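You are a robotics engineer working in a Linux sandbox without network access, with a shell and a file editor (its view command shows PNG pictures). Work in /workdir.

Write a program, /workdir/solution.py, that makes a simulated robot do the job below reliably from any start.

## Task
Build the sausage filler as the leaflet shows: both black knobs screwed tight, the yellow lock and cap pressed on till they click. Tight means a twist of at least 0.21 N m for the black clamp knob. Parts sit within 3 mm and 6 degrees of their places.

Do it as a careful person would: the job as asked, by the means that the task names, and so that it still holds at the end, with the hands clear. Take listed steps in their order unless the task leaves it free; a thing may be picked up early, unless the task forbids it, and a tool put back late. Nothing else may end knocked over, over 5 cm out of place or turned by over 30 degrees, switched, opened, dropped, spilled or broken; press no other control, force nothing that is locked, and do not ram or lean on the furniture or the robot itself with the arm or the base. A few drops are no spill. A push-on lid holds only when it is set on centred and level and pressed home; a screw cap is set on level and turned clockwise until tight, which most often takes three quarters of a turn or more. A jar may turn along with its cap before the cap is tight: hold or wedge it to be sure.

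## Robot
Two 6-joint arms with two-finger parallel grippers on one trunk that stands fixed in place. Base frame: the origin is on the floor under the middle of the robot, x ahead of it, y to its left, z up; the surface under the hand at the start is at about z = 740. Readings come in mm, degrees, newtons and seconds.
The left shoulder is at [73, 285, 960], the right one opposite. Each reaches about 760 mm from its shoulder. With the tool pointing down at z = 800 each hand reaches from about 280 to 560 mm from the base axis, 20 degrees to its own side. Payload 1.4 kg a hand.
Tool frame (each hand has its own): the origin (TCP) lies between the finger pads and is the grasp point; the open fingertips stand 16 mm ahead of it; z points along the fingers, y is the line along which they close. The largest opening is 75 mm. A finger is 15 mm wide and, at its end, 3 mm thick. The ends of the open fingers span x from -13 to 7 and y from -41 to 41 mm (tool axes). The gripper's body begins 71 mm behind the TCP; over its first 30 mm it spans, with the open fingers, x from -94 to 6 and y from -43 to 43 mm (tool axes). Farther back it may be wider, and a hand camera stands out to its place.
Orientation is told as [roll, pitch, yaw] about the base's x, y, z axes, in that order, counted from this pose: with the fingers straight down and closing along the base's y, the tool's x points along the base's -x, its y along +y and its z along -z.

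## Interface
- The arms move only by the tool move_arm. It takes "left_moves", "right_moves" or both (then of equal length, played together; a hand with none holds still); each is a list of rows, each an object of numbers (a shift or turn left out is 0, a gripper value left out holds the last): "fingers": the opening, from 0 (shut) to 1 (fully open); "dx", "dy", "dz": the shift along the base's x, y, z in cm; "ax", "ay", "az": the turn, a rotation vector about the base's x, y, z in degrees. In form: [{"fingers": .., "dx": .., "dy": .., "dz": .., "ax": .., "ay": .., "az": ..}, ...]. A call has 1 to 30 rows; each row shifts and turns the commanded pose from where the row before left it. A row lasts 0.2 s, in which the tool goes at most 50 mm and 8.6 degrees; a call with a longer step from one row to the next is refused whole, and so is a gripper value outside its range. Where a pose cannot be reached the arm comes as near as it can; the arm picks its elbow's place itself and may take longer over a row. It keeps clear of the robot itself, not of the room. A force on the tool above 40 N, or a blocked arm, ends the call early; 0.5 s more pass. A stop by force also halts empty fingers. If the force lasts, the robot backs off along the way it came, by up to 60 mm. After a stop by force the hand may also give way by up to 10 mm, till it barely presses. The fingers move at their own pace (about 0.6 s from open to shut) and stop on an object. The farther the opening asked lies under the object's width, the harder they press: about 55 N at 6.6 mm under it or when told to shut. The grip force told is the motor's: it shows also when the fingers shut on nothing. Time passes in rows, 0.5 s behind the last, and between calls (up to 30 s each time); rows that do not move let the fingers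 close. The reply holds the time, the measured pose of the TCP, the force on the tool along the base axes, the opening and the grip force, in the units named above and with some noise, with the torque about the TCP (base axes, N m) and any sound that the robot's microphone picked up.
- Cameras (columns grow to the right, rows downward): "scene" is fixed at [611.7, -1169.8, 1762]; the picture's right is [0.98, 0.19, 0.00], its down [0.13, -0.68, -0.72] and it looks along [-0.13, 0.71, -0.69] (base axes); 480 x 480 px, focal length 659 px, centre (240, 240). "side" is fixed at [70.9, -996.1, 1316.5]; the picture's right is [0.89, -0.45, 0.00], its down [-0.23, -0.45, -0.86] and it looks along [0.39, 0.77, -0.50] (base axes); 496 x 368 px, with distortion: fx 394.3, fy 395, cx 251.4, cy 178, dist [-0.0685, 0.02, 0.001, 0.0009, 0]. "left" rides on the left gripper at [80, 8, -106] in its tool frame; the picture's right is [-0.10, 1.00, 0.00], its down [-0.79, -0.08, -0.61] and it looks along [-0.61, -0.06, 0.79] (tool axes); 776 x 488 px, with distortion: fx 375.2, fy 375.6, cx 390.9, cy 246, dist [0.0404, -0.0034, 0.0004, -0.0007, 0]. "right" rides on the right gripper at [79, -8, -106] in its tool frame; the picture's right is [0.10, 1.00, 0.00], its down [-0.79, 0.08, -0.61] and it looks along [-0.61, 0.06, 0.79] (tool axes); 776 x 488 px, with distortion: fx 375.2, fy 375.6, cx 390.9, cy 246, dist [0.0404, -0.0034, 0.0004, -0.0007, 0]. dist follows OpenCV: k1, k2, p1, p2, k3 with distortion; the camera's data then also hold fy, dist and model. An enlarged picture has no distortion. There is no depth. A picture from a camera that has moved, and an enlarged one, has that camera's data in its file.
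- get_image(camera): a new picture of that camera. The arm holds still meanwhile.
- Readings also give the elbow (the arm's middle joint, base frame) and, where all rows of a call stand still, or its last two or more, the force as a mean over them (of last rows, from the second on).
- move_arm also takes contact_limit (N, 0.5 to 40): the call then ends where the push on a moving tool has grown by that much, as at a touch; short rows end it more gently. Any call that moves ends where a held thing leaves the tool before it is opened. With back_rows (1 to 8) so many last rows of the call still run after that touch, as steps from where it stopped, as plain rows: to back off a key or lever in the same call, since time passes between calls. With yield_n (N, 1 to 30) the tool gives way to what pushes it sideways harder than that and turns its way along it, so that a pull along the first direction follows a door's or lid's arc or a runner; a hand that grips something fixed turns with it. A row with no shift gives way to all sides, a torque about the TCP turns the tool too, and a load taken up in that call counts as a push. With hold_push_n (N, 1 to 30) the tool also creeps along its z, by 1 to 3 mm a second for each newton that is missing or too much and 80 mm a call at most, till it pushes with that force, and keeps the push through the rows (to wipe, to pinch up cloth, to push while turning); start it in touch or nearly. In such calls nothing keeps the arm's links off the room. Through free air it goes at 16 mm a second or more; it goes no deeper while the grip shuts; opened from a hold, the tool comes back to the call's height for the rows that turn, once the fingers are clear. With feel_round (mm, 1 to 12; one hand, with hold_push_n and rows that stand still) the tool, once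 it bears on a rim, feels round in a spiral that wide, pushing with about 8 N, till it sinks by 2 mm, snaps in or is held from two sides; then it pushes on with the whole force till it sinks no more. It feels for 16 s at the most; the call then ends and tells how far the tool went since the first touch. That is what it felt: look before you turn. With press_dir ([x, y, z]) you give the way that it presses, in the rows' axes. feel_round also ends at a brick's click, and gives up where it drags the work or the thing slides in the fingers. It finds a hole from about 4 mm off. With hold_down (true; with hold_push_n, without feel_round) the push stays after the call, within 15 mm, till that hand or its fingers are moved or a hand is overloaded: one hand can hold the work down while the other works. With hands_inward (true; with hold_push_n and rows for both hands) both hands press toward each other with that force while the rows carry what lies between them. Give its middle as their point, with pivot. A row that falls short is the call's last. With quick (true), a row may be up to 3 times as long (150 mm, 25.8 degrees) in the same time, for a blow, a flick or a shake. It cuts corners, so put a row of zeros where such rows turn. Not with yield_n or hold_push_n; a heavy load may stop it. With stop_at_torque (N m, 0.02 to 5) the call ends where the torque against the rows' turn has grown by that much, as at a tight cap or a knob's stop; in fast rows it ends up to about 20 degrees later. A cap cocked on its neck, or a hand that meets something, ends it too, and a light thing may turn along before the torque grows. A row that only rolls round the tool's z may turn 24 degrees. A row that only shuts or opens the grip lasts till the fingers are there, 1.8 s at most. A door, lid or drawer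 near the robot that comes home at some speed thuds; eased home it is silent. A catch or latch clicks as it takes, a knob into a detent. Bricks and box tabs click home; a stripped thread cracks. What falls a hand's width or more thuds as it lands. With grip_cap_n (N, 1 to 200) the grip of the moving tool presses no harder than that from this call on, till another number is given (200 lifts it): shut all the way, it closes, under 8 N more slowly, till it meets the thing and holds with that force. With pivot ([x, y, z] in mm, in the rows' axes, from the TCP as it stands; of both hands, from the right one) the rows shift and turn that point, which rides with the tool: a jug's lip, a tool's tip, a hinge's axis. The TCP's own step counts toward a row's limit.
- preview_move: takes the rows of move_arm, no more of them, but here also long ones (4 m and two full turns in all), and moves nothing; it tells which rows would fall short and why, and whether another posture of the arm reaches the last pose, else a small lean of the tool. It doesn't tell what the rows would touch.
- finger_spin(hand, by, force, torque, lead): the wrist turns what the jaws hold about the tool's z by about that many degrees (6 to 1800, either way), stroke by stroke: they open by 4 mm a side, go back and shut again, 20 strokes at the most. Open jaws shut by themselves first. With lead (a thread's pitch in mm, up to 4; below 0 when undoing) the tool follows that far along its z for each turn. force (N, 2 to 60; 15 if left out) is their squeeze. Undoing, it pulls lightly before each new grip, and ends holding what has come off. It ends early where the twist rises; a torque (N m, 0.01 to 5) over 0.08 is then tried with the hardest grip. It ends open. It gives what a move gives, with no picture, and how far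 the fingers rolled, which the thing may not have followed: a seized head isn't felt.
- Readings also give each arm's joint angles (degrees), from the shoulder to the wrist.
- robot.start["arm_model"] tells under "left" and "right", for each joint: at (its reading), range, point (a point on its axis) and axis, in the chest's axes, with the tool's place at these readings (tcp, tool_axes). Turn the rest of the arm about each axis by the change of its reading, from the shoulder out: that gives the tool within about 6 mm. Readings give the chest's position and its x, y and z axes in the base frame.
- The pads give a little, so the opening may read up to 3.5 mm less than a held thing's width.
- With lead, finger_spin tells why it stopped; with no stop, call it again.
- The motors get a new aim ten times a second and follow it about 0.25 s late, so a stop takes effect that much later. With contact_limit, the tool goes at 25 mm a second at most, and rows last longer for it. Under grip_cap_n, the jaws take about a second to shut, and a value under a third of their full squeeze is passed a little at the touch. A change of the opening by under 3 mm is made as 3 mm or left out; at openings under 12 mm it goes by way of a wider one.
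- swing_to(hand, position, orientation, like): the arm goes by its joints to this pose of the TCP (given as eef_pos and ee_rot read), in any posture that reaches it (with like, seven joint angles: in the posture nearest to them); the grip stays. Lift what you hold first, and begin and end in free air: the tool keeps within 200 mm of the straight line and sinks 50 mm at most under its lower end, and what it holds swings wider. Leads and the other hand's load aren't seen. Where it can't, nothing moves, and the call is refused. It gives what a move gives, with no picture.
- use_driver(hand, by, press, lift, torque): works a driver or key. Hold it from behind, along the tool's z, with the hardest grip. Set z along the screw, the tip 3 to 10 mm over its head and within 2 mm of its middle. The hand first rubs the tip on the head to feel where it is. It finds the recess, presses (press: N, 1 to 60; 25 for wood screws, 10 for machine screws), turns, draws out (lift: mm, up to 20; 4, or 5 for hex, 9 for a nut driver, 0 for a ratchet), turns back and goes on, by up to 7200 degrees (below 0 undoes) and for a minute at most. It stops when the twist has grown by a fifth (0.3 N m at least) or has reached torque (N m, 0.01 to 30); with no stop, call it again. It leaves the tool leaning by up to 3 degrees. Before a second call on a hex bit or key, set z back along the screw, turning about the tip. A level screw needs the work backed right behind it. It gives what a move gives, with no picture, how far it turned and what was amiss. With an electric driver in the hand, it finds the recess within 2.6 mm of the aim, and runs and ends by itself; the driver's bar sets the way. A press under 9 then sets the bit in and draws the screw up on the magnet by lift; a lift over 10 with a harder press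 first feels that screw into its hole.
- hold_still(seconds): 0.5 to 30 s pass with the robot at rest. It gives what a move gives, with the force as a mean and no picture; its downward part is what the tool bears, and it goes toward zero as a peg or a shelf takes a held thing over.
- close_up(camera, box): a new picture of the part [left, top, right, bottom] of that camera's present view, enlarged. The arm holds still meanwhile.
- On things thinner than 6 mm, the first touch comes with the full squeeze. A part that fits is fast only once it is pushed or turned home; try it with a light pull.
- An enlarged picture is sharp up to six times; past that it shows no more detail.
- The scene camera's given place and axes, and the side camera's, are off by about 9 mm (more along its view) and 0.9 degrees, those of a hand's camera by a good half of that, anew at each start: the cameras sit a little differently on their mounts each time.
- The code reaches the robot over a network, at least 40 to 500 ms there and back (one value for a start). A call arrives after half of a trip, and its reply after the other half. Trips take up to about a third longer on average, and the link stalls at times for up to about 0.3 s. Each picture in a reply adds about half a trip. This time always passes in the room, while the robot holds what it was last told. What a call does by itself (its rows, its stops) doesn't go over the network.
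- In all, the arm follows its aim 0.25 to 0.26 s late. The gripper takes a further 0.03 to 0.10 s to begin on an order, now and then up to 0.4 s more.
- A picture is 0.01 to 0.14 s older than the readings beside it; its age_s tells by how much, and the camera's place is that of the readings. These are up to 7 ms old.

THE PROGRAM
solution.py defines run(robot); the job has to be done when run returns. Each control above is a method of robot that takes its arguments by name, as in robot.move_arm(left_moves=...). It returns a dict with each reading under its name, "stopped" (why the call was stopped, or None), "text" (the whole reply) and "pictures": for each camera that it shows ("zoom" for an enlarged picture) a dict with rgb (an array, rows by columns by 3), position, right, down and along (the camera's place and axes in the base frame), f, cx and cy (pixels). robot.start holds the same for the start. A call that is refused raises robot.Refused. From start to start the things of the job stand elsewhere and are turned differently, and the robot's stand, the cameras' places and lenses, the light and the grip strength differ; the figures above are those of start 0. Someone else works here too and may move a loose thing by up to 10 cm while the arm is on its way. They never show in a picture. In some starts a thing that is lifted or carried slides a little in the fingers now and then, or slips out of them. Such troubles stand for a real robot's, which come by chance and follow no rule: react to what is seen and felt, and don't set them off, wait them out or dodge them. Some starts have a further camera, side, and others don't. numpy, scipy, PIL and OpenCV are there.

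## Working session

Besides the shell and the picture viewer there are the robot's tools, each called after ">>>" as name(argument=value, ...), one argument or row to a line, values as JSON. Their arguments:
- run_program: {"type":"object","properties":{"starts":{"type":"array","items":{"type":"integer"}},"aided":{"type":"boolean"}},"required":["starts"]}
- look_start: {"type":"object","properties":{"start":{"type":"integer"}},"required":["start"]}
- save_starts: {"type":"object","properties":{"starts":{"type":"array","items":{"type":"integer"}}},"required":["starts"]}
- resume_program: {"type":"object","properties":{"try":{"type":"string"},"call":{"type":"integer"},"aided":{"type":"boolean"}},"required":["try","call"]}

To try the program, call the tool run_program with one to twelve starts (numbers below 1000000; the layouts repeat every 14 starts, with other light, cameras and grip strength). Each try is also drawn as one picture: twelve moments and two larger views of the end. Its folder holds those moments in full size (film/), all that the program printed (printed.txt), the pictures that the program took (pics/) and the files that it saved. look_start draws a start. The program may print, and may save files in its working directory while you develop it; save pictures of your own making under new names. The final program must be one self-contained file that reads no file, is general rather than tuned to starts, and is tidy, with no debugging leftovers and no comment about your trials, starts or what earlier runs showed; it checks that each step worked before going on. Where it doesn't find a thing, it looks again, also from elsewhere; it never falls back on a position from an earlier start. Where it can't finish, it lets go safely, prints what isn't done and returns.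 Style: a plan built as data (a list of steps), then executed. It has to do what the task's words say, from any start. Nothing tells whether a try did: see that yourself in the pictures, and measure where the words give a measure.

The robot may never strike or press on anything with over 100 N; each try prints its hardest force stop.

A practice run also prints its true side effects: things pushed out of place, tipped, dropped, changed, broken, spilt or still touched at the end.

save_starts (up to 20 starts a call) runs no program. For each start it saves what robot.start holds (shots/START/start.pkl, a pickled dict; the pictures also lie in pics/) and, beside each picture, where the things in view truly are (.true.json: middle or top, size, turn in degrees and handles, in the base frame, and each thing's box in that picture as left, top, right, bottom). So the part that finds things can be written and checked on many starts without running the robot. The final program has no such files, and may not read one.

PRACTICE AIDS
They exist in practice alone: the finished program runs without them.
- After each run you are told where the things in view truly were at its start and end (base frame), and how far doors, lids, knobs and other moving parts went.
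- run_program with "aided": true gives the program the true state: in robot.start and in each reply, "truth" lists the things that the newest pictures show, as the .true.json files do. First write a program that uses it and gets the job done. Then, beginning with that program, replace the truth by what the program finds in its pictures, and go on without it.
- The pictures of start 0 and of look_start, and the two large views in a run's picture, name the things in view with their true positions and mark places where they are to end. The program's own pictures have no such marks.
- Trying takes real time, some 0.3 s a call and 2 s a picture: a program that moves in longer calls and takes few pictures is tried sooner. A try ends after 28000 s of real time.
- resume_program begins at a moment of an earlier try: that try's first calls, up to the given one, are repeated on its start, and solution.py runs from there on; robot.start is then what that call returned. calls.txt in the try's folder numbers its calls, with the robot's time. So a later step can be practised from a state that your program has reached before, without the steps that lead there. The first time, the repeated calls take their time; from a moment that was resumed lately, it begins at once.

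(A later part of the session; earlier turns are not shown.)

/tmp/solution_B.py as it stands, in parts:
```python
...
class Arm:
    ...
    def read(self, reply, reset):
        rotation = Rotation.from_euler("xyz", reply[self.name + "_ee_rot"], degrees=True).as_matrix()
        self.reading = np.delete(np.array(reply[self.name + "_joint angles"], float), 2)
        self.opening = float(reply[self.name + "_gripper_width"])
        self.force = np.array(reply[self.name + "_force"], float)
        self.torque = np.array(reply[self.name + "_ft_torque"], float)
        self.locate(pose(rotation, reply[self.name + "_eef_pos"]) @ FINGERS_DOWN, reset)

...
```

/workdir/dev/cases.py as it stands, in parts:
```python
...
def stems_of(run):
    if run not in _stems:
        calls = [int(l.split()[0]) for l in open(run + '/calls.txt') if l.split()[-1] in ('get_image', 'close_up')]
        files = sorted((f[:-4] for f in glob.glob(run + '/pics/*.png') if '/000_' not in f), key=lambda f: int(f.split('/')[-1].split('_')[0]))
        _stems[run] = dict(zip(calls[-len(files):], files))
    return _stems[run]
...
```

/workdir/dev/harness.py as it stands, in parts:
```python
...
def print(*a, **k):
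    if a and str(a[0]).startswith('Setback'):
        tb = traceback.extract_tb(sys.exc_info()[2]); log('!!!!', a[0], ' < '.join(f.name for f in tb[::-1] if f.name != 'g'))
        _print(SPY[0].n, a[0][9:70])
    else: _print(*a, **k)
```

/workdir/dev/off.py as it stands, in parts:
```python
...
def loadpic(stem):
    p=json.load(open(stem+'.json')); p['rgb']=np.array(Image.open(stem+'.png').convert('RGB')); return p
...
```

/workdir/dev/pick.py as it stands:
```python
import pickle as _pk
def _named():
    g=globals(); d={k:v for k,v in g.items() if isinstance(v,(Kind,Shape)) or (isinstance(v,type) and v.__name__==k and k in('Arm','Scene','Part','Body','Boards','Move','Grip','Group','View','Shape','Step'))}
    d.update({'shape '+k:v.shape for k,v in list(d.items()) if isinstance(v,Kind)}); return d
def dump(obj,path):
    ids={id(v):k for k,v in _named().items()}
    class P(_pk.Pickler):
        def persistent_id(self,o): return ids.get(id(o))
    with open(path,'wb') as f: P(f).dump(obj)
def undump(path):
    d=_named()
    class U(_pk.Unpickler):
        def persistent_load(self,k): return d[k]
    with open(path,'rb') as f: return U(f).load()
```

```bash
cd /workdir; cut -c1-150 runs/051_start89/calls.txt | awk 'NR>=690' | awk '{printf "%s | ", substr($0,1,48)} NR%4==0{print ""}' | head -130; ls runs/051_start89/pics | tail -5; cat mont.py; cat /tmp/p6.py
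```

```text
690 1539.4 s move_arm | 691 1539.7 s get_image | 692 1540.1 s get_image | 693 1543.2 s move_arm | 
694 1543.5 s get_image | 695 1544.0 s get_image | 696 1549.3 s move_arm | 697 1549.5 s get_image | 
698 1550.0 s get_image | 699 1554.1 s move_arm | 700 1583.4 s move_arm | 701 1587.6 s move_arm | 
702 1588.6 s swing_to | 703 1588.9 s close_up | 704 1593.2 s move_arm | 705 1594.7 s move_arm | 
706 1597.8 s move_arm | 707 1599.4 s move_arm | 708 1601.0 s move_arm | 709 1605.0 s move_arm | 
710 1606.1 s swing_to | 711 1607.7 s move_arm | 712 1608.7 s swing_to | 713 1610.0 s move_arm | 
714 1614.0 s move_arm | 715 1614.3 s get_image | 716 1614.7 s get_image | 717 1620.0 s move_arm | 
718 1620.3 s get_image | 719 1620.7 s get_image | 720 1623.8 s move_arm | 721 1624.1 s get_image | 
722 1624.5 s get_image | 723 1628.6 s move_arm | 724 1628.9 s get_image | 725 1629.3 s get_image | 
726 1633.4 s move_arm | 727 1633.7 s get_image | 728 1634.1 s get_image | 729 1637.2 s move_arm | 
730 1637.5 s get_image | 731 1638.0 s get_image | 732 1643.3 s move_arm | 733 1643.6 s get_image | 
734 1644.0 s get_image | 735 1647.8 s move_arm | 736 1678.4 s move_arm | 737 1681.7 s move_arm | 
738 1682.6 s swing_to | 739 1688.5 s move_arm | 740 1689.5 s swing_to | 741 1689.7 s get_image | 
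742 1690.2 s close_up | 743 1692.6 s close_up | 744 1693.1 s close_up | 745 1696.6 s get_image | 
746 1697.1 s close_up | 747 1699.5 s close_up | 748 1700.0 s close_up | 749 1707.1 s move_arm | 
750 1708.0 s swing_to | 751 1708.3 s get_image | 752 1708.8 s close_up | 753 1711.3 s close_up | 
754 1711.8 s close_up | 755 1715.9 s get_image | 756 1716.4 s close_up | 757 1718.8 s close_up | 
758 1719.2 s close_up | 759 1729.7 s move_arm | 760 1730.6 s swing_to | 761 1733.9 s move_arm | 
762 1734.9 s swing_to | 763 1736.1 s move_arm | 764 1739.7 s move_arm | 765 1740.0 s get_image | 
766 1740.3 s get_image | 767 1745.7 s move_arm | 768 1746.0 s get_image | 769 1746.5 s get_image | 
770 1749.6 s move_arm | 771 1749.8 s get_image | 772 1750.2 s get_image | 773 1754.4 s move_arm | 
774 1754.7 s get_image | 775 1755.0 s get_image | 776 1759.2 s move_arm | 777 1759.5 s get_image | 
778 1759.9 s get_image | 779 1763.0 s move_arm | 780 1763.2 s get_image | 781 1763.6 s get_image | 
782 1769.0 s move_arm | 783 1769.2 s get_image | 784 1769.7 s get_image | 785 1773.8 s move_arm | 
786 1802.7 s move_arm | 787 1806.9 s move_arm | 788 1807.9 s swing_to | 789 1808.2 s close_up | 
790 1812.0 s move_arm | 791 1813.1 s move_arm | 792 1816.3 s move_arm | 793 1817.9 s move_arm | 
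794 1819.6 s move_arm | 795 1823.7 s move_arm | 796 1824.6 s swing_to | 797 1826.2 s move_arm | 
798 1827.2 s swing_to | 799 1828.4 s move_arm | 800 1832.2 s move_arm | 801 1832.5 s get_image | 
802 1832.9 s get_image | 803 1838.2 s move_arm | 804 1838.5 s get_image | 805 1838.9 s get_image | 
806 1842.0 s move_arm | 807 1842.3 s get_image | 808 1842.7 s get_image | 809 1846.8 s move_arm | 
810 1847.1 s get_image | 811 1847.5 s get_image | 812 1851.7 s move_arm | 813 1852.0 s get_image | 
814 1852.4 s get_image | 815 1855.5 s move_arm | 816 1855.8 s get_image | 817 1856.2 s get_image | 
818 1861.6 s move_arm | 819 1861.9 s get_image | 820 1862.3 s get_image | 821 1866.2 s move_arm | 
822 1896.1 s move_arm | 823 1899.6 s move_arm | 824 1900.6 s swing_to | 825 1906.8 s move_arm | 
826 1907.8 s swing_to | 827 1908.1 s get_image | 828 1908.5 s close_up | 829 1910.8 s close_up | 
830 1911.2 s close_up | 831 1916.4 s get_image | 832 1916.8 s close_up | 833 1917.5 s close_up | 
834 1918.0 s close_up | 835 1925.8 s move_arm | 836 1926.8 s swing_to | 837 1927.1 s get_image | 
838 1927.6 s close_up | 839 1930.1 s close_up | 840 1930.5 s close_up | 841 1935.0 s get_image | 
842 1935.5 s close_up | 843 1936.2 s close_up | 844 1936.7 s close_up | 845 1941.1 s get_image | 
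846 1941.6 s close_up | 847 1942.3 s close_up | 848 1942.8 s close_up | 849 1948.7 s move_arm | 
850 1949.7 s swing_to | 851 1949.9 s get_image | 852 1950.4 s close_up | 853 1951.2 s close_up | 
854 1951.6 s close_up | 855 1956.4 s get_image | 856 1956.9 s close_up | 857 1957.7 s close_up | 
858 1958.1 s close_up | 859 1963.5 s move_arm | 860 1964.5 s move_arm | 861 1967.9 s move_arm | 
862 1969.5 s move_arm | 863 1973.2 s move_arm | 864 1979.3 s move_arm | 865 1980.2 s swing_to | 
866 1983.4 s move_arm | 867 1984.4 s swing_to | 868 1985.6 s move_arm | 869 1989.6 s move_arm | 
870 1989.9 s get_image | 871 1990.3 s get_image | 872 1995.6 s move_arm | 873 1995.9 s get_image | 
874 1996.3 s get_image | 875 1999.4 s move_arm | 876 1999.7 s get_image | 877 2000.1 s get_image | 
878 2004.3 s move_arm | 879 2004.5 s get_image | 880 2004.9 s get_image | 881 2009.1 s move_arm | 
882 2009.4 s get_image | 883 2009.8 s get_image | 884 2012.9 s move_arm | 885 2013.2 s get_image | 
886 2013.7 s get_image | 887 2019.0 s move_arm | 888 2019.3 s get_image | 889 2019.7 s get_image | 
890 2023.4 s move_arm | 891 2036.8 s move_arm | 892 2040.7 s move_arm | 893 2041.6 s swing_to | 
894 2046.9 s move_arm | 895 2047.9 s swing_to | 896 2048.2 s get_image | 897 2048.7 s close_up | 
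898 2049.4 s close_up | 899 2049.8 s close_up | 900 2051.7 s get_image | 901 2052.2 s close_up | 
902 2052.8 s close_up | 903 2053.3 s close_up | 904 2057.3 s get_image | 905 2057.8 s close_up | 
906 2058.4 s close_up | 907 2058.9 s close_up | 908 2064.6 s move_arm | 909 2067.2 s move_arm | 
910 2068.8 s move_arm | 911 2071.4 s move_arm | 912 2074.0 s move_arm | 913 2076.6 s move_arm | 
914 2079.1 s move_arm | 915 2080.3 s move_arm | 916 2081.9 s move_arm | 917 2083.1 s move_arm | 
918 2086.4 s move_arm | 919 2088.0 s move_arm | 920 2089.6 s move_arm | 921 2094.6 s move_arm | 
922 2095.6 s swing_to | 923 2098.8 s move_arm | 924 2099.8 s swing_to | 925 2101.0 s move_arm | 
926 2104.6 s move_arm | 927 2104.8 s get_image | 928 2105.2 s get_image | 929 2110.6 s move_arm | 
930 2110.8 s get_image | 931 2111.2 s get_image | 932 2114.4 s move_arm | 933 2114.7 s get_image | 
934 2115.1 s get_image | 935 2119.2 s move_arm | 936 2119.5 s get_image | 937 2119.9 s get_image | 
938 2124.1 s move_arm | 939 2124.4 s get_image | 940 2124.8 s get_image | 941 2128.0 s move_arm | 
942 2128.2 s get_image | 943 2128.6 s get_image | 944 2134.0 s move_arm | 945 2134.3 s get_image | 
946 2134.7 s get_image | 947 2138.8 s move_arm | 948 2150.7 s move_arm | 949 2154.5 s move_arm | 
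950 2155.4 s swing_to | 951 2161.3 s move_arm | 952 2162.3 s swing_to | 953 2162.6 s get_image | 
954 2163.1 s close_up | 955 2163.8 s close_up | 956 2164.2 s close_up | 957 2166.2 s get_image | 
958 2166.7 s close_up | 959 2167.5 s close_up | 960 2167.9 s close_up | 961 2169.7 s get_image | 
962 2170.1 s close_up | 963 2170.9 s close_up | 964 2171.3 s close_up | 965 2172.8 s get_image | 
966 2173.2 s close_up | 967 2174.0 s close_up | 968 2174.4 s close_up | 969 2176.2 s get_image | 
970 2176.6 s close_up | 971 2177.4 s close_up | 972 2177.8 s close_up | 973 2183.3 s move_arm | 
974 2184.3 s swing_to | 975 2184.6 s get_image | 976 2185.0 s close_up | 977 2185.7 s close_up | 
978 2186.1 s close_up | 979 2189.3 s get_image | 980 2189.8 s close_up | 981 2190.5 s close_up | 
982 2190.9 s close_up | 983 2197.7 s move_arm | 984 2200.3 s move_arm | 985 2202.9 s move_arm | 
986 2205.2 s move_arm | 987 2207.6 s move_arm | 988 2210.0 s move_arm | 989 2211.2 s move_arm | 
990 2212.7 s move_arm | 991 2214.2 s move_arm | 992 2217.4 s move_arm | 993 2219.0 s move_arm | 
994 2220.5 s move_arm | 995 2226.4 s move_arm | 996 2227.4 s swing_to | 997 2230.6 s move_arm | 
998 2231.5 s swing_to | 999 2232.7 s move_arm | 1000 2236.7 s move_arm | 1001 2237.0 s get_image | 
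1002 2237.5 s get_image | 1003 2242.8 s move_arm | 1004 2243.0 s get_image | 1005 2243.5 s get_image | 
1006 2246.6 s move_arm | 1007 2246.8 s get_image | 1008 2247.3 s get_image | 1009 2251.4 s move_arm | 
1010 2251.7 s get_image | 1011 2252.2 s get_image | 1012 2256.3 s move_arm | 1013 2256.6 s get_image | 
1014 2257.0 s get_image | 1015 2260.1 s move_arm | 1016 2260.4 s get_image | 1017 2260.8 s get_image | 
1018 2266.1 s move_arm | 1019 2266.4 s get_image | 1020 2266.8 s get_image | 1021 2270.6 s move_arm | 
1022 2285.5 s move_arm | 1023 2288.7 s move_arm | 1024 2289.7 s swing_to | 1025 2295.5 s move_arm | 
1026 2296.5 s swing_to | 1027 2296.8 s get_image | 1028 2297.3 s close_up | 1029 2299.8 s close_up | 
1030 2300.3 s close_up | 1031 2304.9 s get_image | 1032 2305.4 s close_up | 1033 2307.8 s close_up | 
1034 2308.3 s close_up | 1035 2311.9 s get_image | 1036 2312.3 s close_up | 1037 2314.6 s close_up | 
1038 2315.0 s close_up | 1039 2316.3 s get_image | 1040 2316.7 s close_up | 1041 2317.4 s close_up | 
1042 2317.9 s close_up | 1043 2322.3 s get_image | 1044 2322.8 s close_up | 1045 2323.5 s close_up | 
1046 2324.0 s close_up | 1047 2328.0 s move_arm | 1048 2330.4 s move_arm | 1049 2332.8 s move_arm | 
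1050 2334.6 s move_arm | 1051 2336.3 s move_arm | 1052 2338.7 s move_arm | 1053 2339.9 s move_arm | 
1054 2341.5 s move_arm | 1055 2342.7 s move_arm | 1056 2345.8 s move_arm | 1057 2347.4 s move_arm | 
1058 2349.0 s move_arm | 1059 2354.7 s move_arm | 1060 2355.7 s swing_to | 1061 2358.9 s move_arm | 
1062 2359.8 s swing_to | 1063 2361.0 s move_arm | 1064 2364.8 s move_arm | 1065 2365.0 s get_image | 
1066 2365.5 s get_image | 1067 2370.8 s move_arm | 1068 2371.1 s get_image | 1069 2371.5 s get_image | 
1070 2374.7 s move_arm | 1071 2374.9 s get_image | 1072 2375.3 s get_image | 1073 2379.5 s move_arm | 
1074 2379.8 s get_image | 1075 2380.2 s get_image | 1076 2384.3 s move_arm | 1077 2384.6 s get_image | 
1078 2385.1 s get_image | 1079 2388.2 s move_arm | 1080 2388.5 s get_image | 1081 2388.9 s get_image | 
1082 2394.2 s move_arm | 1083 2394.5 s get_image | 1084 2394.9 s get_image | 1085 2399.0 s move_arm | 
1086 2409.7 s move_arm | 1087 2413.5 s move_arm | 1088 2414.4 s swing_to | 1089 2420.4 s move_arm | 
1090 2421.4 s swing_to | 1091 2421.7 s get_image | 1092 2422.2 s close_up | 1093 2422.9 s close_up | 
1094 2423.4 s close_up | 1095 2425.6 s get_image | 1096 2426.1 s close_up | 1097 2426.8 s close_up | 
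1098 2427.2 s close_up | 1099 2429.2 s get_image | 1100 2429.6 s close_up | 1101 2430.4 s close_up | 
1102 2430.8 s close_up | 1103 2436.1 s move_arm | 1104 2437.0 s swing_to | 1105 2437.3 s get_image | 
1106 2437.8 s close_up | 1107 2438.5 s close_up | 1108 2438.9 s close_up | 1109 2440.9 s get_image | 
1110 2441.3 s close_up | 1111 2442.1 s close_up | 1112 2442.6 s close_up | 1113 2444.6 s get_image | 
1114 2445.1 s close_up | 1115 2445.8 s close_up | 1116 2446.2 s close_up | 1117 2452.5 s move_arm | 
1118 2453.5 s swing_to | 1119 2457.0 s move_arm | 1120 2458.0 s swing_to | 1121 2459.2 s move_arm | 
1122 2463.0 s move_arm | 1123 2463.2 s get_image | 1124 2463.7 s get_image | 1125 2469.0 s move_arm | 
1126 2469.2 s get_image | 1127 2469.7 s get_image | 1128 2472.9 s move_arm | 1129 2473.1 s get_image | 
1130 2473.6 s get_image | 1131 2477.7 s move_arm | 1132 2478.0 s get_image | 1133 2478.4 s get_image | 
1134 2482.6 s move_arm | 1135 2482.9 s get_image | 1136 2483.3 s get_image | 1137 2486.4 s move_arm | 
1138 2486.7 s get_image | 1139 2487.1 s get_image | 1140 2492.4 s move_arm | 1141 2492.7 s get_image | 
1142 2493.1 s get_image | 1143 2497.1 s move_arm | 1144 2528.4 s move_arm | 1145 2532.9 s move_arm | 
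1146 2533.8 s swing_to | 1147 2534.1 s close_up | 1148 2538.7 s move_arm | 1149 2540.3 s move_arm | 
1150 2543.5 s move_arm | 1151 2545.1 s move_arm | 1152 2546.7 s move_arm | 1153 2550.9 s move_arm | 
1154 2552.0 s swing_to | 1155 2553.6 s move_arm | 1156 2554.5 s swing_to | 996_left.png
997_right.json
997_right.png
999_left.json
999_left.png
import sys
from PIL import Image
def mont(files,out,cols=2,scale=1.0,crop=None):
    ims=[Image.open(f).convert('RGB') for f in files]
    if crop: ims=[i.crop(crop) for i in ims]
    ims=[i.resize((int(i.width*scale),int(i.height*scale)),Image.LANCZOS) for i in ims]
    w=max(i.width for i in ims);h=max(i.height for i in ims)
    rows=(len(ims)+cols-1)//cols
    W=Image.new('RGB',(w*cols,h*rows))
    for k,i in enumerate(ims): W.paste(i,((k%cols)*w,(k//cols)*h))
    W.save(out)
if __name__=='__main__':
    mont(sys.argv[3:],'/tmp/m.png',int(sys.argv[1]),float(sys.argv[2]))
exec(open('/workdir/dev/cases.py').read())
import ast
def shots_of(b):
    shots=[]
    for k,p in enumerate(b.rig.pics):
        arm=b.arms[k%2]; arm.held=None; arm.locate(camera_pose(p)@inverse(arm.told_mount),True); shots.append((arm,arm.sensed,p))
    return shots
def one(run):
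    l=[l for l in open('/workdir/runs/%s/log.txt'%run) if '#### truth' in l][0]; n=int(l.split()[0]); truth=ast.literal_eval(l.split('truth')[1].strip())
    f=[f for f in case_files('look_round',run) if int(f.split('/')[-1][:4])<n][-1]
    b,args,T=load_case(f); S=b.scene; shots=shots_of(b); out=[run+' '+' '.join('%s@%s(%.0f,%.0f)'%(t[0][-4:],t[1],*t[2][:2]) for t in truth)]
    _fp=find_parts
    def fp(shots,stances,marks,others,depth):
        r=_fp(shots,stances,marks,others,depth)
        if stances: out.append('   d%d '%depth+' '.join('%s@%.0f(%.0f,%.0f)%.2f'%(p.kind.name[-4:],lean(p.at),*p.middle[:2],m) for m,p in r if m>0.35)+' marks '+str([int(marks[np.linalg.norm(GROUND[...,:2]-t[2][:2],axis=2)<40].sum()) for t in truth]))
        return r
    globals()['find_parts']=fp; t0=time.process_time()
    S.take_in(shots); globals()['find_parts']=_fp
    out.append('   => '+' '.join('%s@%.0f(%.0f,%.0f)'%(p.kind.name[-4:],lean(p.at),*p.middle[:2]) for p in S.parts if p.kind in (KNOB,CAP,WASHER))+' cpu %.0f'%(time.process_time()-t0))
    return '\n'.join(out)
for r in pmap(one,['050_start%d'%k for k in (0,1,3,6,8,11)]): print(r)
```

```bash
cd /workdir; ls runs/051_start89/pics | grep zoom.png | tr '\n' ' ' | cut -c1-1500; echo; cat dev/cases.py; cat dev/harness.py | head -120
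```

```text
042_zoom.png 046_zoom.png 050_zoom.png 054_zoom.png 060_zoom.png 063_zoom.png 065_zoom.png 068_zoom.png 1014_zoom.png 1015_zoom.png 1016_zoom.png 1018_zoom.png 1019_zoom.png 1020_zoom.png 1022_zoom.png 1023_zoom.png 1024_zoom.png 1026_zoom.png 1027_zoom.png 1028_zoom.png 102_zoom.png 1030_zoom.png 1031_zoom.png 1032_zoom.png 1036_zoom.png 1037_zoom.png 1038_zoom.png 1040_zoom.png 1041_zoom.png 1042_zoom.png 104_zoom.png 1089_zoom.png 1090_zoom.png 1091_zoom.png 1093_zoom.png 1094_zoom.png 1095_zoom.png 1097_zoom.png 1098_zoom.png 1099_zoom.png 1101_zoom.png 1102_zoom.png 1103_zoom.png 1105_zoom.png 1106_zoom.png 1107_zoom.png 111_zoom.png 1154_zoom.png 1155_zoom.png 1156_zoom.png 1158_zoom.png 1159_zoom.png 1160_zoom.png 1162_zoom.png 1163_zoom.png 1164_zoom.png 1168_zoom.png 1169_zoom.png 1170_zoom.png 1172_zoom.png 1173_zoom.png 1174_zoom.png 1176_zoom.png 1177_zoom.png 1178_zoom.png 119_zoom.png 1210_zoom.png 214_zoom.png 272_zoom.png 274_zoom.png 279_zoom.png 284_zoom.png 288_zoom.png 289_zoom.png 290_zoom.png 294_zoom.png 295_zoom.png 296_zoom.png 313_zoom.png 315_zoom.png 323_zoom.png 325_zoom.png 332_zoom.png 336_zoom.png 342_zoom.png 344_zoom.png 349_zoom.png 351_zoom.png 362_zoom.png 364_zoom.png 385_zoom.png 388_zoom.png 393_zoom.png 397_zoom.png 402_zoom.png 403_zoom.png 404_zoom.png 409_zoom.png 410_zoom.png 423_zoom.png 424_zoom.png 431_zoom.png 432_zoom.png 441_zoom.png 442_zoom.png 453_zoom.png 454_zoom.png 464_zoom.png 465_zoom.png 466_zoom.png 474_zoom.png 47

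# cases.py name [glob of runs] [-v] [kind] : re-runs recorded perception cases with the current src
exec(open('/workdir/dev/off.py').read()); exec(open('/workdir/dev/pick.py').read())
np.set_printoptions(precision=1, suppress=True, linewidth=200)
_stems = {}
def stems_of(run):
    if run not in _stems:
        calls = [int(l.split()[0]) for l in open(run + '/calls.txt') if l.split()[-1] in ('get_image', 'close_up')]
        files = sorted((f[:-4] for f in glob.glob(run + '/pics/*.png') if '/000_' not in f), key=lambda f: int(f.split('/')[-1].split('_')[0]))
        _stems[run] = dict(zip(calls[-len(files):], files))
    return _stems[run]
class FakeRig(Rig):
    def __init__(s, arms, stems): s.arms, s.pics, s.used = arms, [loadpic(f) for f in stems], set()
    def picture(s, arm, points=None):
        eye = (chain(arm.side, arm.reading)[0] @ arm.told_mount)[:3, 3]
        own = [k for k, p in enumerate(s.pics) if norm(np.array(p['position']) - eye) < 8]
        k = next((k for k in own if k not in s.used), own[-1]); s.used.add(k)
        arm.locate(camera_pose(s.pics[k]) @ inverse(arm.told_mount)); return s.pics[k]
LAST = {}
_fit = fit
def fit(views, bodies, others=(), reaches=(3, 1.5, 0.7)):
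    r = _fit(views, bodies, others, reaches); LAST['fit'] = (views, bodies, others, r); LAST['n'] = LAST.get('n', 0) + 1; return r
_refit = refit
def refit(views, body, others, *a, **k):
    r = _refit(views, body, others, *a, **k); LAST['fit'] = (views, [body], others, [r]); LAST.setdefault('refits', []).append(r); return r
def load_case(f):
    run, n = f.split('/cases/')[0], int(f.split('/')[-1][:4])
    arms, S, watcher, args = undump(f); T = pickle.load(open(f[:-4] + '.true', 'rb'))
    b = Builder.__new__(Builder); b.arms, b.scene, b.watcher = arms, S, watcher
    for p in S.parts: p.shape = p.kind.shape
    b.rig = FakeRig(arms, [s for c, s in stems_of(run).items() if n < c <= T['last']])
    LAST.clear(); return b, args, T
def case_files(name, runs='04*'): return sorted(f for f in glob.glob('/workdir/runs/%s/cases/*_%s.pkl' % (runs, name)) if os.path.exists(f[:-4] + '.true') and f.split('/')[-1][5:-4] == name)
def tag(f): return f.split('/')[-3].replace('_start', '/') + ':' + f.split('/')[-1][:4]
def show(out='/tmp/m.png', scale=.85):
    views, bodies, others, r = LAST['fit']; sheet([cv2.resize(overlay(v, bodies, others, gain=1.2), (776, 488)) for v in views], 2, out, scale)
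def pmap(f, items):
    import multiprocessing as mp
    with mp.get_context('fork').Pool(2) as p: return p.map(f, items, 1)
def one_compare(f):
    b, args, T = load_case(f); part = args[1]; t0 = time.process_time(); _b = borne_out; S = []; globals()['borne_out'] = lambda *s: (S.append(s), _b(*s))[1]; ok = b.compare(*args); globals()['borne_out'] = _b; r = (S[part is args[0].held:] + LAST['fit'][3])[:2]
    e = carry(inverse(b.scene.base.at), part.middle) - carry(inverse(T['base']), T['abs']) if T['abs'] is not None and T['base'] is not None else np.full(3, np.nan)
    if part.kind is KNOB: e = e - (0, 0, 2)
    return dict(f=f, kind=part.kind.name, held=part is args[0].held, ok=ok, e=e, sup=r, base=between(T['base'], b.scene.base.at)[[0, 1, 2, 5]] if T['base'] is not None else None, cpu=time.process_time() - t0, tilt=(round(lean(part.at), 1), T['tilt']))
def one_sight(f):
    b, args, T = load_case(f); arm, part = args[:2]; e0 = part.middle - T['abs'] if T['abs'] is not None else np.zeros(3)
    t0 = time.process_time(); ok = b.sight(arm, part, args[-1])
    return dict(f=f, kind=part.kind.name, reach=args[-1], ok=ok, e0=e0, e=part.middle - T['abs'] if T['abs'] is not None else np.zeros(3), sup=LAST['refits'], tilt=180 - lean(arm.tool), yaw=(round(bearing(part.at[:, 0])), T['yaw']), cpu=time.process_time() - t0)
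def one_held(f):
    b, args, T = load_case(f); arm = args[0]; part = arm.held; e0 = part.middle - T['abs'] if T['abs'] is not None else np.zeros(3); g0 = arm.grip
    ok = b.sight_held(*args[:2])
    return dict(f=f, kind=part.kind.name, ok=ok, e0=e0, e=part.middle - T['abs'] if T['abs'] is not None else np.zeros(3), sup=LAST['refits'], move=between(g0, arm.grip))
def sups(r): return ' '.join('%.2f/%d' % x for x in r)


# ================================================================ dev harness
import os, pickle, time, sys, traceback
exec(open('/workdir/dev/pick.py').read())
np.set_printoptions(precision=1, suppress=True, linewidth=200)
LOG = open('log.txt', 'w'); DEPTH = [0]; SPY = [None]
NAMES = {'nozzle': 'filling nozzle', 'yellow lock': 'yellow nozzle lock', 'blue ring': 'blue sealing ring', 'barrel': 'filler barrel',
         'piston': 'piston', 'red bridge': 'red bridge', 'washer': 'nylon washer', 'black knob': 'black clamp knob',
         'hand wheel': 'hand wheel', 'yellow cap': 'yellow spindle cap'}


def log(*a):
    s = SPY[0]
    print('%4d %6.1f %s%s' % (s.n, s.clock, ' ' * DEPTH[0], ' '.join('%.2f' % x if isinstance(x, float) else str(x) for x in a)), file=LOG, flush=True)


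class Spy:
    def __init__(self, robot, n):
        self.Refused = robot.Refused
        self._r, self.start, self.n, self.clock, self.truth, self.replies = robot, robot.start, n, robot.start.get('clock', 0.0), None, open('replies.txt', 'w')

    def watch(self):
        seen = vars(self).setdefault('seen', {})
        for t in self.truth or []:
            old = seen.get(t['name'])
            if old is not None and norm(np.subtract(old, t['centre'])[:2]) > 15 and t['name'] not in ('nylon washer', 'black clamp knob') and max(old[2], t['centre'][2]) - min(old[2], t['centre'][2]) < 3 and abs(old[2] - seen.get('z' + t['name'])) < 3:
                log('MOVED', t['name'], old, t['centre'])
            seen[t['name']] = t['centre']; seen.setdefault('z' + t['name'], t['centre'][2])

    def __getattr__(self, name):
        f = getattr(self._r, name)

        def g(**kw):
            r = f(**kw); self.n += 1; self.clock = r.get('clock', self.clock); self.truth = r.get('truth', self.truth); self.watch()
            if 'left_force' in r:
                opts = {k: v for k, v in kw.items() if 'moves' not in k}
                print(self.n, name, opts, r['text'].split('truth')[0][:1500], file=self.replies, flush=True)
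                extra = [l for l in r['text'].split('\n') if l and not l.startswith(('left_', 'right_', 'clock', 'chest', 'truth')) and 'joints allow' not in l and not l.startswith('stops so far')]
                if r['stopped'] or name != 'move_arm' or set(opts) or extra:
                    log('!', name, opts, ' / '.join(extra)[:400])
            return r
        return g


def true_of(name, near=None):
    c = [t for t in (SPY[0].truth or []) if t['name'] == name]
    return c and min(c, key=lambda t: 0 if near is None else norm(np.array(t['centre']) - near))


def true_base():
    t = true_of('sausage filler base')
    return t and shift(*t['centre'][:2], TABLE) @ turn('z', t['yaw']) @ shift(0, 5)


def tell(self, part):
    """estimate against truth, absolute and relative to the base"""
    t, b = true_of(NAMES[part.kind.name], part.middle), true_base()
    if not t: return 'no truth'
    s = 'err %s' % (part.middle - t['centre'])
    if b is not None and len(b):
        s += ' on base est %s true %s' % (carry(inverse(self.scene.base.at), part.middle), carry(inverse(b), t['centre']))
    return s + ' tilt %.1f/%s yaw %.1f/%.1f' % (lean(part.at), t.get('tilt'), bearing(part.at[:, 0]), t['yaw'])


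def rel(self, part):
    t, b = true_of(NAMES[part.kind.name], part.middle), true_base()
    if not t or not len(b): return 'no truth'
    e = carry(inverse(self.scene.base.at), part.middle); u = carry(inverse(b), t['centre'])
    return 'true %s relerr %s base %s tilt %.1f/%s yaw %.1f/%.0f' % (u, e - u, between(b, self.scene.base.at)[[0, 1, 2, 5]], lean(part.at), t.get('tilt'), bearing((inverse(self.scene.base.at) @ part.at)[:, 0]), wrap(t['yaw'] - bearing(b[:, 0])))


def snap(tag, view, bodies, others=()):
    cv2.imwrite('ov/%04d_%s.jpg' % (SPY[0].n, tag), drawn_on(view, bodies, others))


def drawn_on(view, bodies, others):
    im = np.clip((np.exp(view.tone) - 25) * 1.2, 0, 255).astype(np.uint8)
    for b in bodies:
        t = Trace(view, b, (*bodies, *others))
        for u, v in t.project()[1] if len(t.contours) else ():
            cv2.circle(im, (int(u * 16), int(v * 16)), 16, (0, 255, 0), -1, cv2.LINE_AA, 4)
    os.makedirs('ov', exist_ok=True)
    return im[::-1, ::-1, ::-1]


def brief(x):
    if isinstance(x, Arm): return x.name
    if isinstance(x, Part): return x.kind.name
    if isinstance(x, Step): return '%s %s' % (x.action, x.kind and x.kind.name)
    if isinstance(x, Move): return 'Move(%s tilt %.0f->%.0f cost %.1f%s)' % (x.arm.name, 180 - lean(x.source @ x.grip.tool), 180 - lean(x.goal @ x.grip.tool), x.cost, ' rough' * x.grip.rough)
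    if isinstance(x, np.ndarray): return str(x[:3, 3]) if x.shape == (4, 4) else str(x) if x.size < 8 else '.'
    if isinstance(x, (list, dict, Grip)): return '.'
    return '%.2f' % x if isinstance(x, float) else str(x)[:60]


def trace(name, after=None, quiet=False):
    if not hasattr(Builder, name): return
    f = getattr(Builder, name)

    def g(self, *a, **k):
        head = ' '.join([name, *map(brief, a), *('%s=%s' % (n, brief(v)) for n, v in k.items())])
        if not quiet: log(head)
        DEPTH[0] += 1
        try: r = f(self, *a, **k)
        finally: DEPTH[0] -= 1
        try: more = after(self, *a) if after else ''
        except Exception as e: more = 'TRACE ' + repr(e)
        if quiet or after: log(head if quiet else '=' + name, '->', brief(r), more)
        return r
    setattr(Builder, name, g)


_fit = fit
LAST = {}


def fit(views, bodies, others=(), reaches=(3, 1.5, 0.7)):
    r = _fit(views, bodies, others, reaches); LAST['fit'] = (views, bodies, others, r); return r
```

```bash
cd /workdir; cat > /tmp/q1.py <<'E'
exec(open('/workdir/dev/cases.py').read())
run='/workdir/runs/051_start89'
st=stems_of(run)
calls=[l.split() for l in open(run+'/calls.txt') if l[0].isdigit()]
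# solitary close-ups
sel=[int(c[0]) for k,c in enumerate(calls) if c[-1]=='close_up' and calls[k-1][-1] in('swing_to','move_arm')]
print(sel)
for c in sel:
    if c>560:
        p=loadpic(st[c]); pos=np.array(p['position']); al=np.array(p['along'])
        d=al+np.array(p['right'])*(p['rgb'].shape[1]/2-p['cx'])/p['f']+np.array(p['down'])*(p['rgb'].shape[0]/2-p['cy'])/p['f']
        print(c,st[c].split('/')[-1],pos,pos+d*(745-pos[2])/d[2])
E
export OMP_NUM_THREADS=1 OPENBLAS_NUM_THREADS=1; python3 /tmp/q1.py; cat dev/off.py; sed -n 120,200p dev/harness.py
```

```text
[35, 38, 41, 44, 48, 50, 52, 54, 82, 84, 90, 97, 181, 235, 237, 242, 246, 283, 285, 292, 296, 343, 345, 350, 354, 429, 431, 439, 442, 471, 523, 525, 530, 533, 578, 580, 584, 587, 617, 703, 789, 1147]
578 628_zoom [387.5   2.7 858.2] [457.6 -80.5 745. ]
580 630_zoom [388.3   8.9 836.6] [459.8 -76.6 745. ]
584 634_zoom [389.3   9.9 859.8] [ 497.4 -120.2  745. ]
587 637_zoom [ 380.3  261.  1035.1] [779.3 176.5 745. ]
617 668_zoom [423.7 546.7 912.2] [437.7 608.2 745. ]
703 757_zoom [421.8 384.6 899. ] [500.7 337.1 745. ]
789 846_zoom [422.1 392.2 890.8] [505.1 342.8 745. ]
1147 1210_zoom [423.3 379.2 895.4] [499.8 334.1 745. ]
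# offline helpers
import glob, json, pickle, os, sys, time
for f in sorted(glob.glob('/workdir/src/[a-y]_*.py')): exec(compile(open(f).read(),f,'exec'))
np.set_printoptions(precision=2, suppress=True, linewidth=170)
from PIL import Image
def loadpic(stem):
    p=json.load(open(stem+'.json')); p['rgb']=np.array(Image.open(stem+'.png').convert('RGB')); return p
def overlay(view,bodies,others=(),scale=1,rot=True,gain=1.0,box=None):
    im=cv2.resize(np.clip((np.exp(view.tone)-25)*float(gain),0,255).astype(np.uint8),None,fx=scale,fy=scale,interpolation=cv2.INTER_CUBIC)
    for b in bodies:
        t=Trace(view,b,(*bodies,*others))
        if len(t.contours)==0: continue
        for u,v in (t.project()[1]+0.5)*scale-0.5: cv2.circle(im,(int(u*16),int(v*16)),16,(0,255,0),-1,cv2.LINE_AA,4)
    if box is not None: im=im[int(box[1]*scale):int(box[3]*scale),int(box[0]*scale):int(box[2]*scale)]
    return im[::-1,::-1] if rot else im
def sheet(ims,cols=2,out='/tmp/m.png',scale=1):
    w=max(i.shape[1] for i in ims);h=max(i.shape[0] for i in ims)
    W=Image.new('RGB',(w*cols,h*((len(ims)+cols-1)//cols)))
    for k,i in enumerate(ims): W.paste(Image.fromarray(np.ascontiguousarray(i)),((k%cols)*w,(k//cols)*h))
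    if scale!=1: W=W.resize((int(W.width*scale),int(W.height*scale)),Image.LANCZOS)
    W.save(out)
def dimfit(make,d,keys,pairs,free,reaches=(2,1,0.6,0.4),others=()):
    """pairs: list of (view, body); all bodies get shape make(d); free: bodies with slack"""
    from scipy.optimize import least_squares
    for reach in reaches:
        sh=make(d); tr=[]
        for v,b in pairs:
            b.shape=sh; t=Trace(v,b,(b,*others)); t.eye=carry(inverse(b.at),v.eye); allc=sh.contours(t.eye)
            t.mask=v.sees(carry(b.at,allc[:,:3]),(b,*others))
            if t.mask.sum()<4: continue
            t.search(reach); _,miss,_,w=t.misfit(0.5*reach); _,px,_,n=t.project()
            t.n=n; t.e=px+n*(miss*t.scale)[:,None]; t.w=np.sqrt(w); tr.append(t)
        a0=[b.at for b in free]; x0=np.array([d[k] for k in keys],float); nf=6*len(free)
        sl=np.concatenate([b.slack for b in free])
        def res(x):
            for i,b in enumerate(free): b.at=nudged(a0[i],x[6*i:6*i+6])
            dd=dict(d); dd.update(zip(keys,x[nf:])); s=make(dd); r=[0.3*x[:nf]/sl,0.05*(x[nf:]-x0)]
            for t in tr:
                c=s.contours(t.eye)
                if len(c)!=len(t.mask): r.append(np.zeros(len(t.w))); continue
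                c=c[t.mask]
                r.append(t.w*((t.view.project(carry(t.body.at,c[:,:3]))[0]-t.e)*t.n).sum(1))
            return np.concatenate(r)
        s=least_squares(res,np.r_[np.zeros(nf),x0],loss='soft_l1',f_scale=0.7,diff_step=None,max_nfev=8); r=res(s.x)
        d.update(zip(keys,s.x[nf:].tolist()))
    for v,b in pairs: b.shape=make(d)
    print({k:round(d[k],2) for k in keys},'rms px %.2f'%np.sqrt(np.mean(r**2)))

def load_run(path):
    D=pickle.load(open(path+'/log.pkl','rb')); arms={}
    for l in D['log']:
        if l['h'] not in arms:
            a=arms[l['h']]=Arm.__new__(Arm); a.name=l['h']; a.side=1 if l['h']=='left' else -1; a.offsets=np.zeros(6); a.root=np.eye(4); a.mount=a.seen_mount=l['mount']; a.opening=l['opening']; a.held=None
    return D,arms
def mkview(arms,l):
    a=arms[l['h']]; a.sensed=l['sensed']; a.opening=l['opening']; return a.view(l['pic'])

def load_cal(st):
    D,arms=load_run(f'runs/012_start{st}'); c,B=pickle.load(open('dev/cal012.pkl','rb'))[st]
    for h,a in arms.items(): a.offsets,a.mount,a.root=c[h]
    return D,arms,B

def load_survey(st):
    import glob as g
    D=pickle.load(open(g.glob(f'/workdir/runs/01[67]_start{st}/survey.pkl')[0],'rb')); arms={}
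    for v in D['arms']:
        a=Arm.__new__(Arm); vars(a).update(v); a.push=np.zeros(6); arms[a.name]=a
    return arms,[(arms[h],q,p) for h,q,p in D['shots']],D['base']
LAYOUTS=pickle.load(open('/workdir/dev/layouts.pkl','rb'))
def nameof(t):
    if hasattr(t,'kind'): return t.kind.name
    for k,v in globals().items():
        if v is getattr(t,'shape',0): return k
    return type(t).__name__
def why(arm,joints,opening,obstacles,load=None):
    own = hand_skin(opening) if load is None else np.vstack([hand_skin(opening), load])
    L=link_points(arm,joints); P=np.vstack([carry(arm.tools(joints),own),L]); rest=np.r_[np.zeros(len(own)-len(HAND_MARGINS)),np.full(len(L),LINK_RADIUS+5)]
    R=[(t.gaps(P)-np.r_[HAND_MARGINS,rest],nameof(t)) for t in (Body(STAND,np.eye(4)),*obstacles)]+[(P[:,2]-TABLE-np.r_[TABLE_MARGINS,rest],'table')]
    g,n=min(R,key=lambda r:r[0].min()); k=g.argmin()
    return '%s %.1f at %s'%(n,g[k],own[k].round() if k<len(own) else 'link%d'%(k-len(own)))
import collections
def why_take(arms,S,part,rough=True,n=6):
    C=collections.Counter()
    for arm in arms:
        grips=[g for g in part.kind.grips if rough or not g.rough]; src=part.at@part.kind.symmetry
        H=hold_costs(arm,[g.approach for g in grips],src,HOVER)
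        for g,h in zip(grips,H):
            for k in np.flatnonzero(np.isfinite(h)):
                T=src[k]@g.approach
                if has_room(arm,T,g.opening,HOVER,S.obstacles()): C[arm.name,'ok' if can_take(arm,g,part,src[k],S.obstacles()) else 'swing','rough'*g.rough]+=1
                else:
                    J=arm.solve(np.array([shift(z=z)@T for z in spaced(0,HOVER,14)])); j=clearance(arm,J,g.opening,S.obstacles()).argmin()
                    C[arm.name,why(arm,J[j],g.opening,S.obstacles()).rsplit(' at',1)[0].rsplit(' ',1)[0]]+=1
    return C.most_common(12)
def why_seat(arms,S,part,seat,rise):
    C=collections.Counter()
    for arm in arms:
        grips=[g for g in part.kind.grips if not g.rough]; src=seat@part.kind.symmetry
        H=hold_costs(arm,[g.tool for g in grips],src,rise); ob=S.obstacles(part)
        for g,h in zip(grips,H):
            for k in np.flatnonzero(np.isfinite(h)):
                T=src[k]@g.tool
                if has_room(arm,T,freed(g),rise,ob): C[arm.name,'ok',round(180-lean(T))]+=1
                else:
                    J=arm.solve(np.array([shift(z=z)@T for z in spaced(0,rise,14)])); j=clearance(arm,J,freed(g),ob).argmin()
                    C[arm.name,why(arm,J[j],freed(g),ob).rsplit(' at',1)[0].rsplit(' ',1)[0]]+=1
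    return C.most_common(12)
def scatter(x,y,cols,title='',size=(420,330)):
    W,H=size; im=np.full((H,W,3),255,np.uint8); x=np.asarray(x,float); y=np.asarray(y,float)
    def ticks(v):
        lo,hi=v.min(),v.max(); hi=max(hi,lo+1e-3); s=10**np.floor(np.log10((hi-lo)/4)); s*=[k for k in (1,2,5,10) if (hi-lo)/(s*k)<=8][0]
        return np.floor(lo/s)*s,np.ceil(hi/s)*s,s
    x0,x1,xs=ticks(x); y0,y1,ys=ticks(y); X=lambda v:int(40+(v-x0)/(x1-x0)*(W-50)); Y=lambda v:int(H-22-(v-y0)/(y1-y0)*(H-40))
    for v in np.arange(x0,x1+xs/2,xs): cv2.line(im,(X(v),Y(y0)),(X(v),Y(y1)),(220,220,220)); cv2.putText(im,'%g'%round(v,3),(X(v)-10,H-6),0,.38,(0,0,0))
    for v in np.arange(y0,y1+ys/2,ys): cv2.line(im,(X(x0),Y(v)),(X(x1),Y(v)),(220,220,220)); cv2.putText(im,'%g'%round(v,3),(2,Y(v)+4),0,.38,(0,0,0))
    C=[(220,0,0),(255,160,0),(0,0,220),(0,190,220),(0,150,0),(150,0,150),(0,0,0),(130,130,130),(120,70,0),(255,0,255)]
    for a,b,c in zip(x,y,cols): cv2.circle(im,(X(a),Y(b)),2,C[int(c)%10],-1)
    cv2.putText(im,title,(45,13),0,.45,(0,0,0)); return im


_refit = refit


def refit(views, body, others, *a, **k):
    r = _refit(views, body, others, *a, **k); LAST['fit'] = (views, [body], others, [r]); return r


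def shown(tag):
    views, bodies, others, r = LAST['fit']; snap(tag, views[-1], bodies, others); return 'sup %.2f/%d' % r[0]


def state(arm): return 'q %s F %s' % (arm.joints.round(), arm.force.round())
def moved(self, arm, tool, *_): return 'miss %s F %s' % (between(arm.tool, tool), arm.force.round())


def base_err(self):
    b = true_base()
    return 'base err %s' % between(b, self.scene.base.at) if b is not None and len(b) else ''


_learn = Arm.learn
LAG = open('lag.txt', 'w')


def learn(self):
    print(SPY[0].n, self.side, 0 if self.held is None else self.held.kind.weight, *np.r_[self.reading, self.aim - self.reading, self.push, self.driven, (self.lag_terms(self.joints, self.driven) * self.lag).sum(-1), self.moved].round(3), file=LAG, flush=True)
    _learn(self)


Arm.learn = learn
_aims = Arm.aims


def aims(self, path, force=(0, 0, 0)):
    self.moved = path[-1] - self.joints
    return _aims(self, path, force)


Arm.aims = aims
exec(open('/workdir/dev/traces.py').read())


def checkpoint(b, k):
    dump(dict(arms=b.arms, rest={n: v for n, v in vars(b).items() if n not in ('rig', 'arms', 'views', 'troubles')}, k=k), 'state_%d.pkl' % SPY[0].n)
    log('#### checkpoint before step', k, 'cpu %.0f' % time.process_time())


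def run(robot):
    first = 0
    spy = SPY[0] = Spy(robot, RESUME[1] if RESUME else 0)
    if RESUME:
        D = undump('/workdir/runs/%s/state_%d.pkl' % RESUME); b = Builder.__new__(Builder); b.rig = Rig.__new__(Rig)
        b.rig.robot, b.rig.clicked = spy, False; b.arms = b.rig.arms = D['arms']; b.watcher = None; b.troubles = Setback, robot.Refused, ValueError, cv2.error; vars(b).update(D['rest']); first = D['k']
        for a in b.arms:
            a.astray = getattr(a, 'astray', True)
            if not hasattr(a, 'lag'): a.lag, a.doubt = np.c_[PLAY, np.tile((0.055, -0.02, 0), (6, 1))], np.tile(np.diag([0.15, 0.025, 0.025, 0.15]) ** 2, (6, 1, 1))
    else:
        b = Builder(spy)
    try:
        experiment(b, first)
    except Exception as e:
        log('CRASH', traceback.format_exc()[-900:]); print('CRASH', repr(e)[:200]); checkpoint(b, LAST.get('k', first))
    print('calls', spy.n, 'clock %.0f cpu %.0f' % (spy.clock, time.process_time()))


def steps(b, first, last=99):
    for k in range(first, min(len(PLAN), last)):
        LAST['k'] = k
        if not b.do(PLAN[k]):
            log('#### FAILED', str(PLAN[k])); _print('FAILED', PLAN[k]); checkpoint(b, k); return False
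        checkpoint(b, k + 1)
    return True


_print = print


def print(*a, **k):
    if a and str(a[0]).startswith('Setback'):
```

```bash
cd /workdir/runs/051_start89/pics; python3 ../../../mont.py 2 0.7 668_zoom.png 757_zoom.png 846_zoom.png 1210_zoom.png 1014_zoom.png 1016_zoom.png
```

```text
(no output)
```

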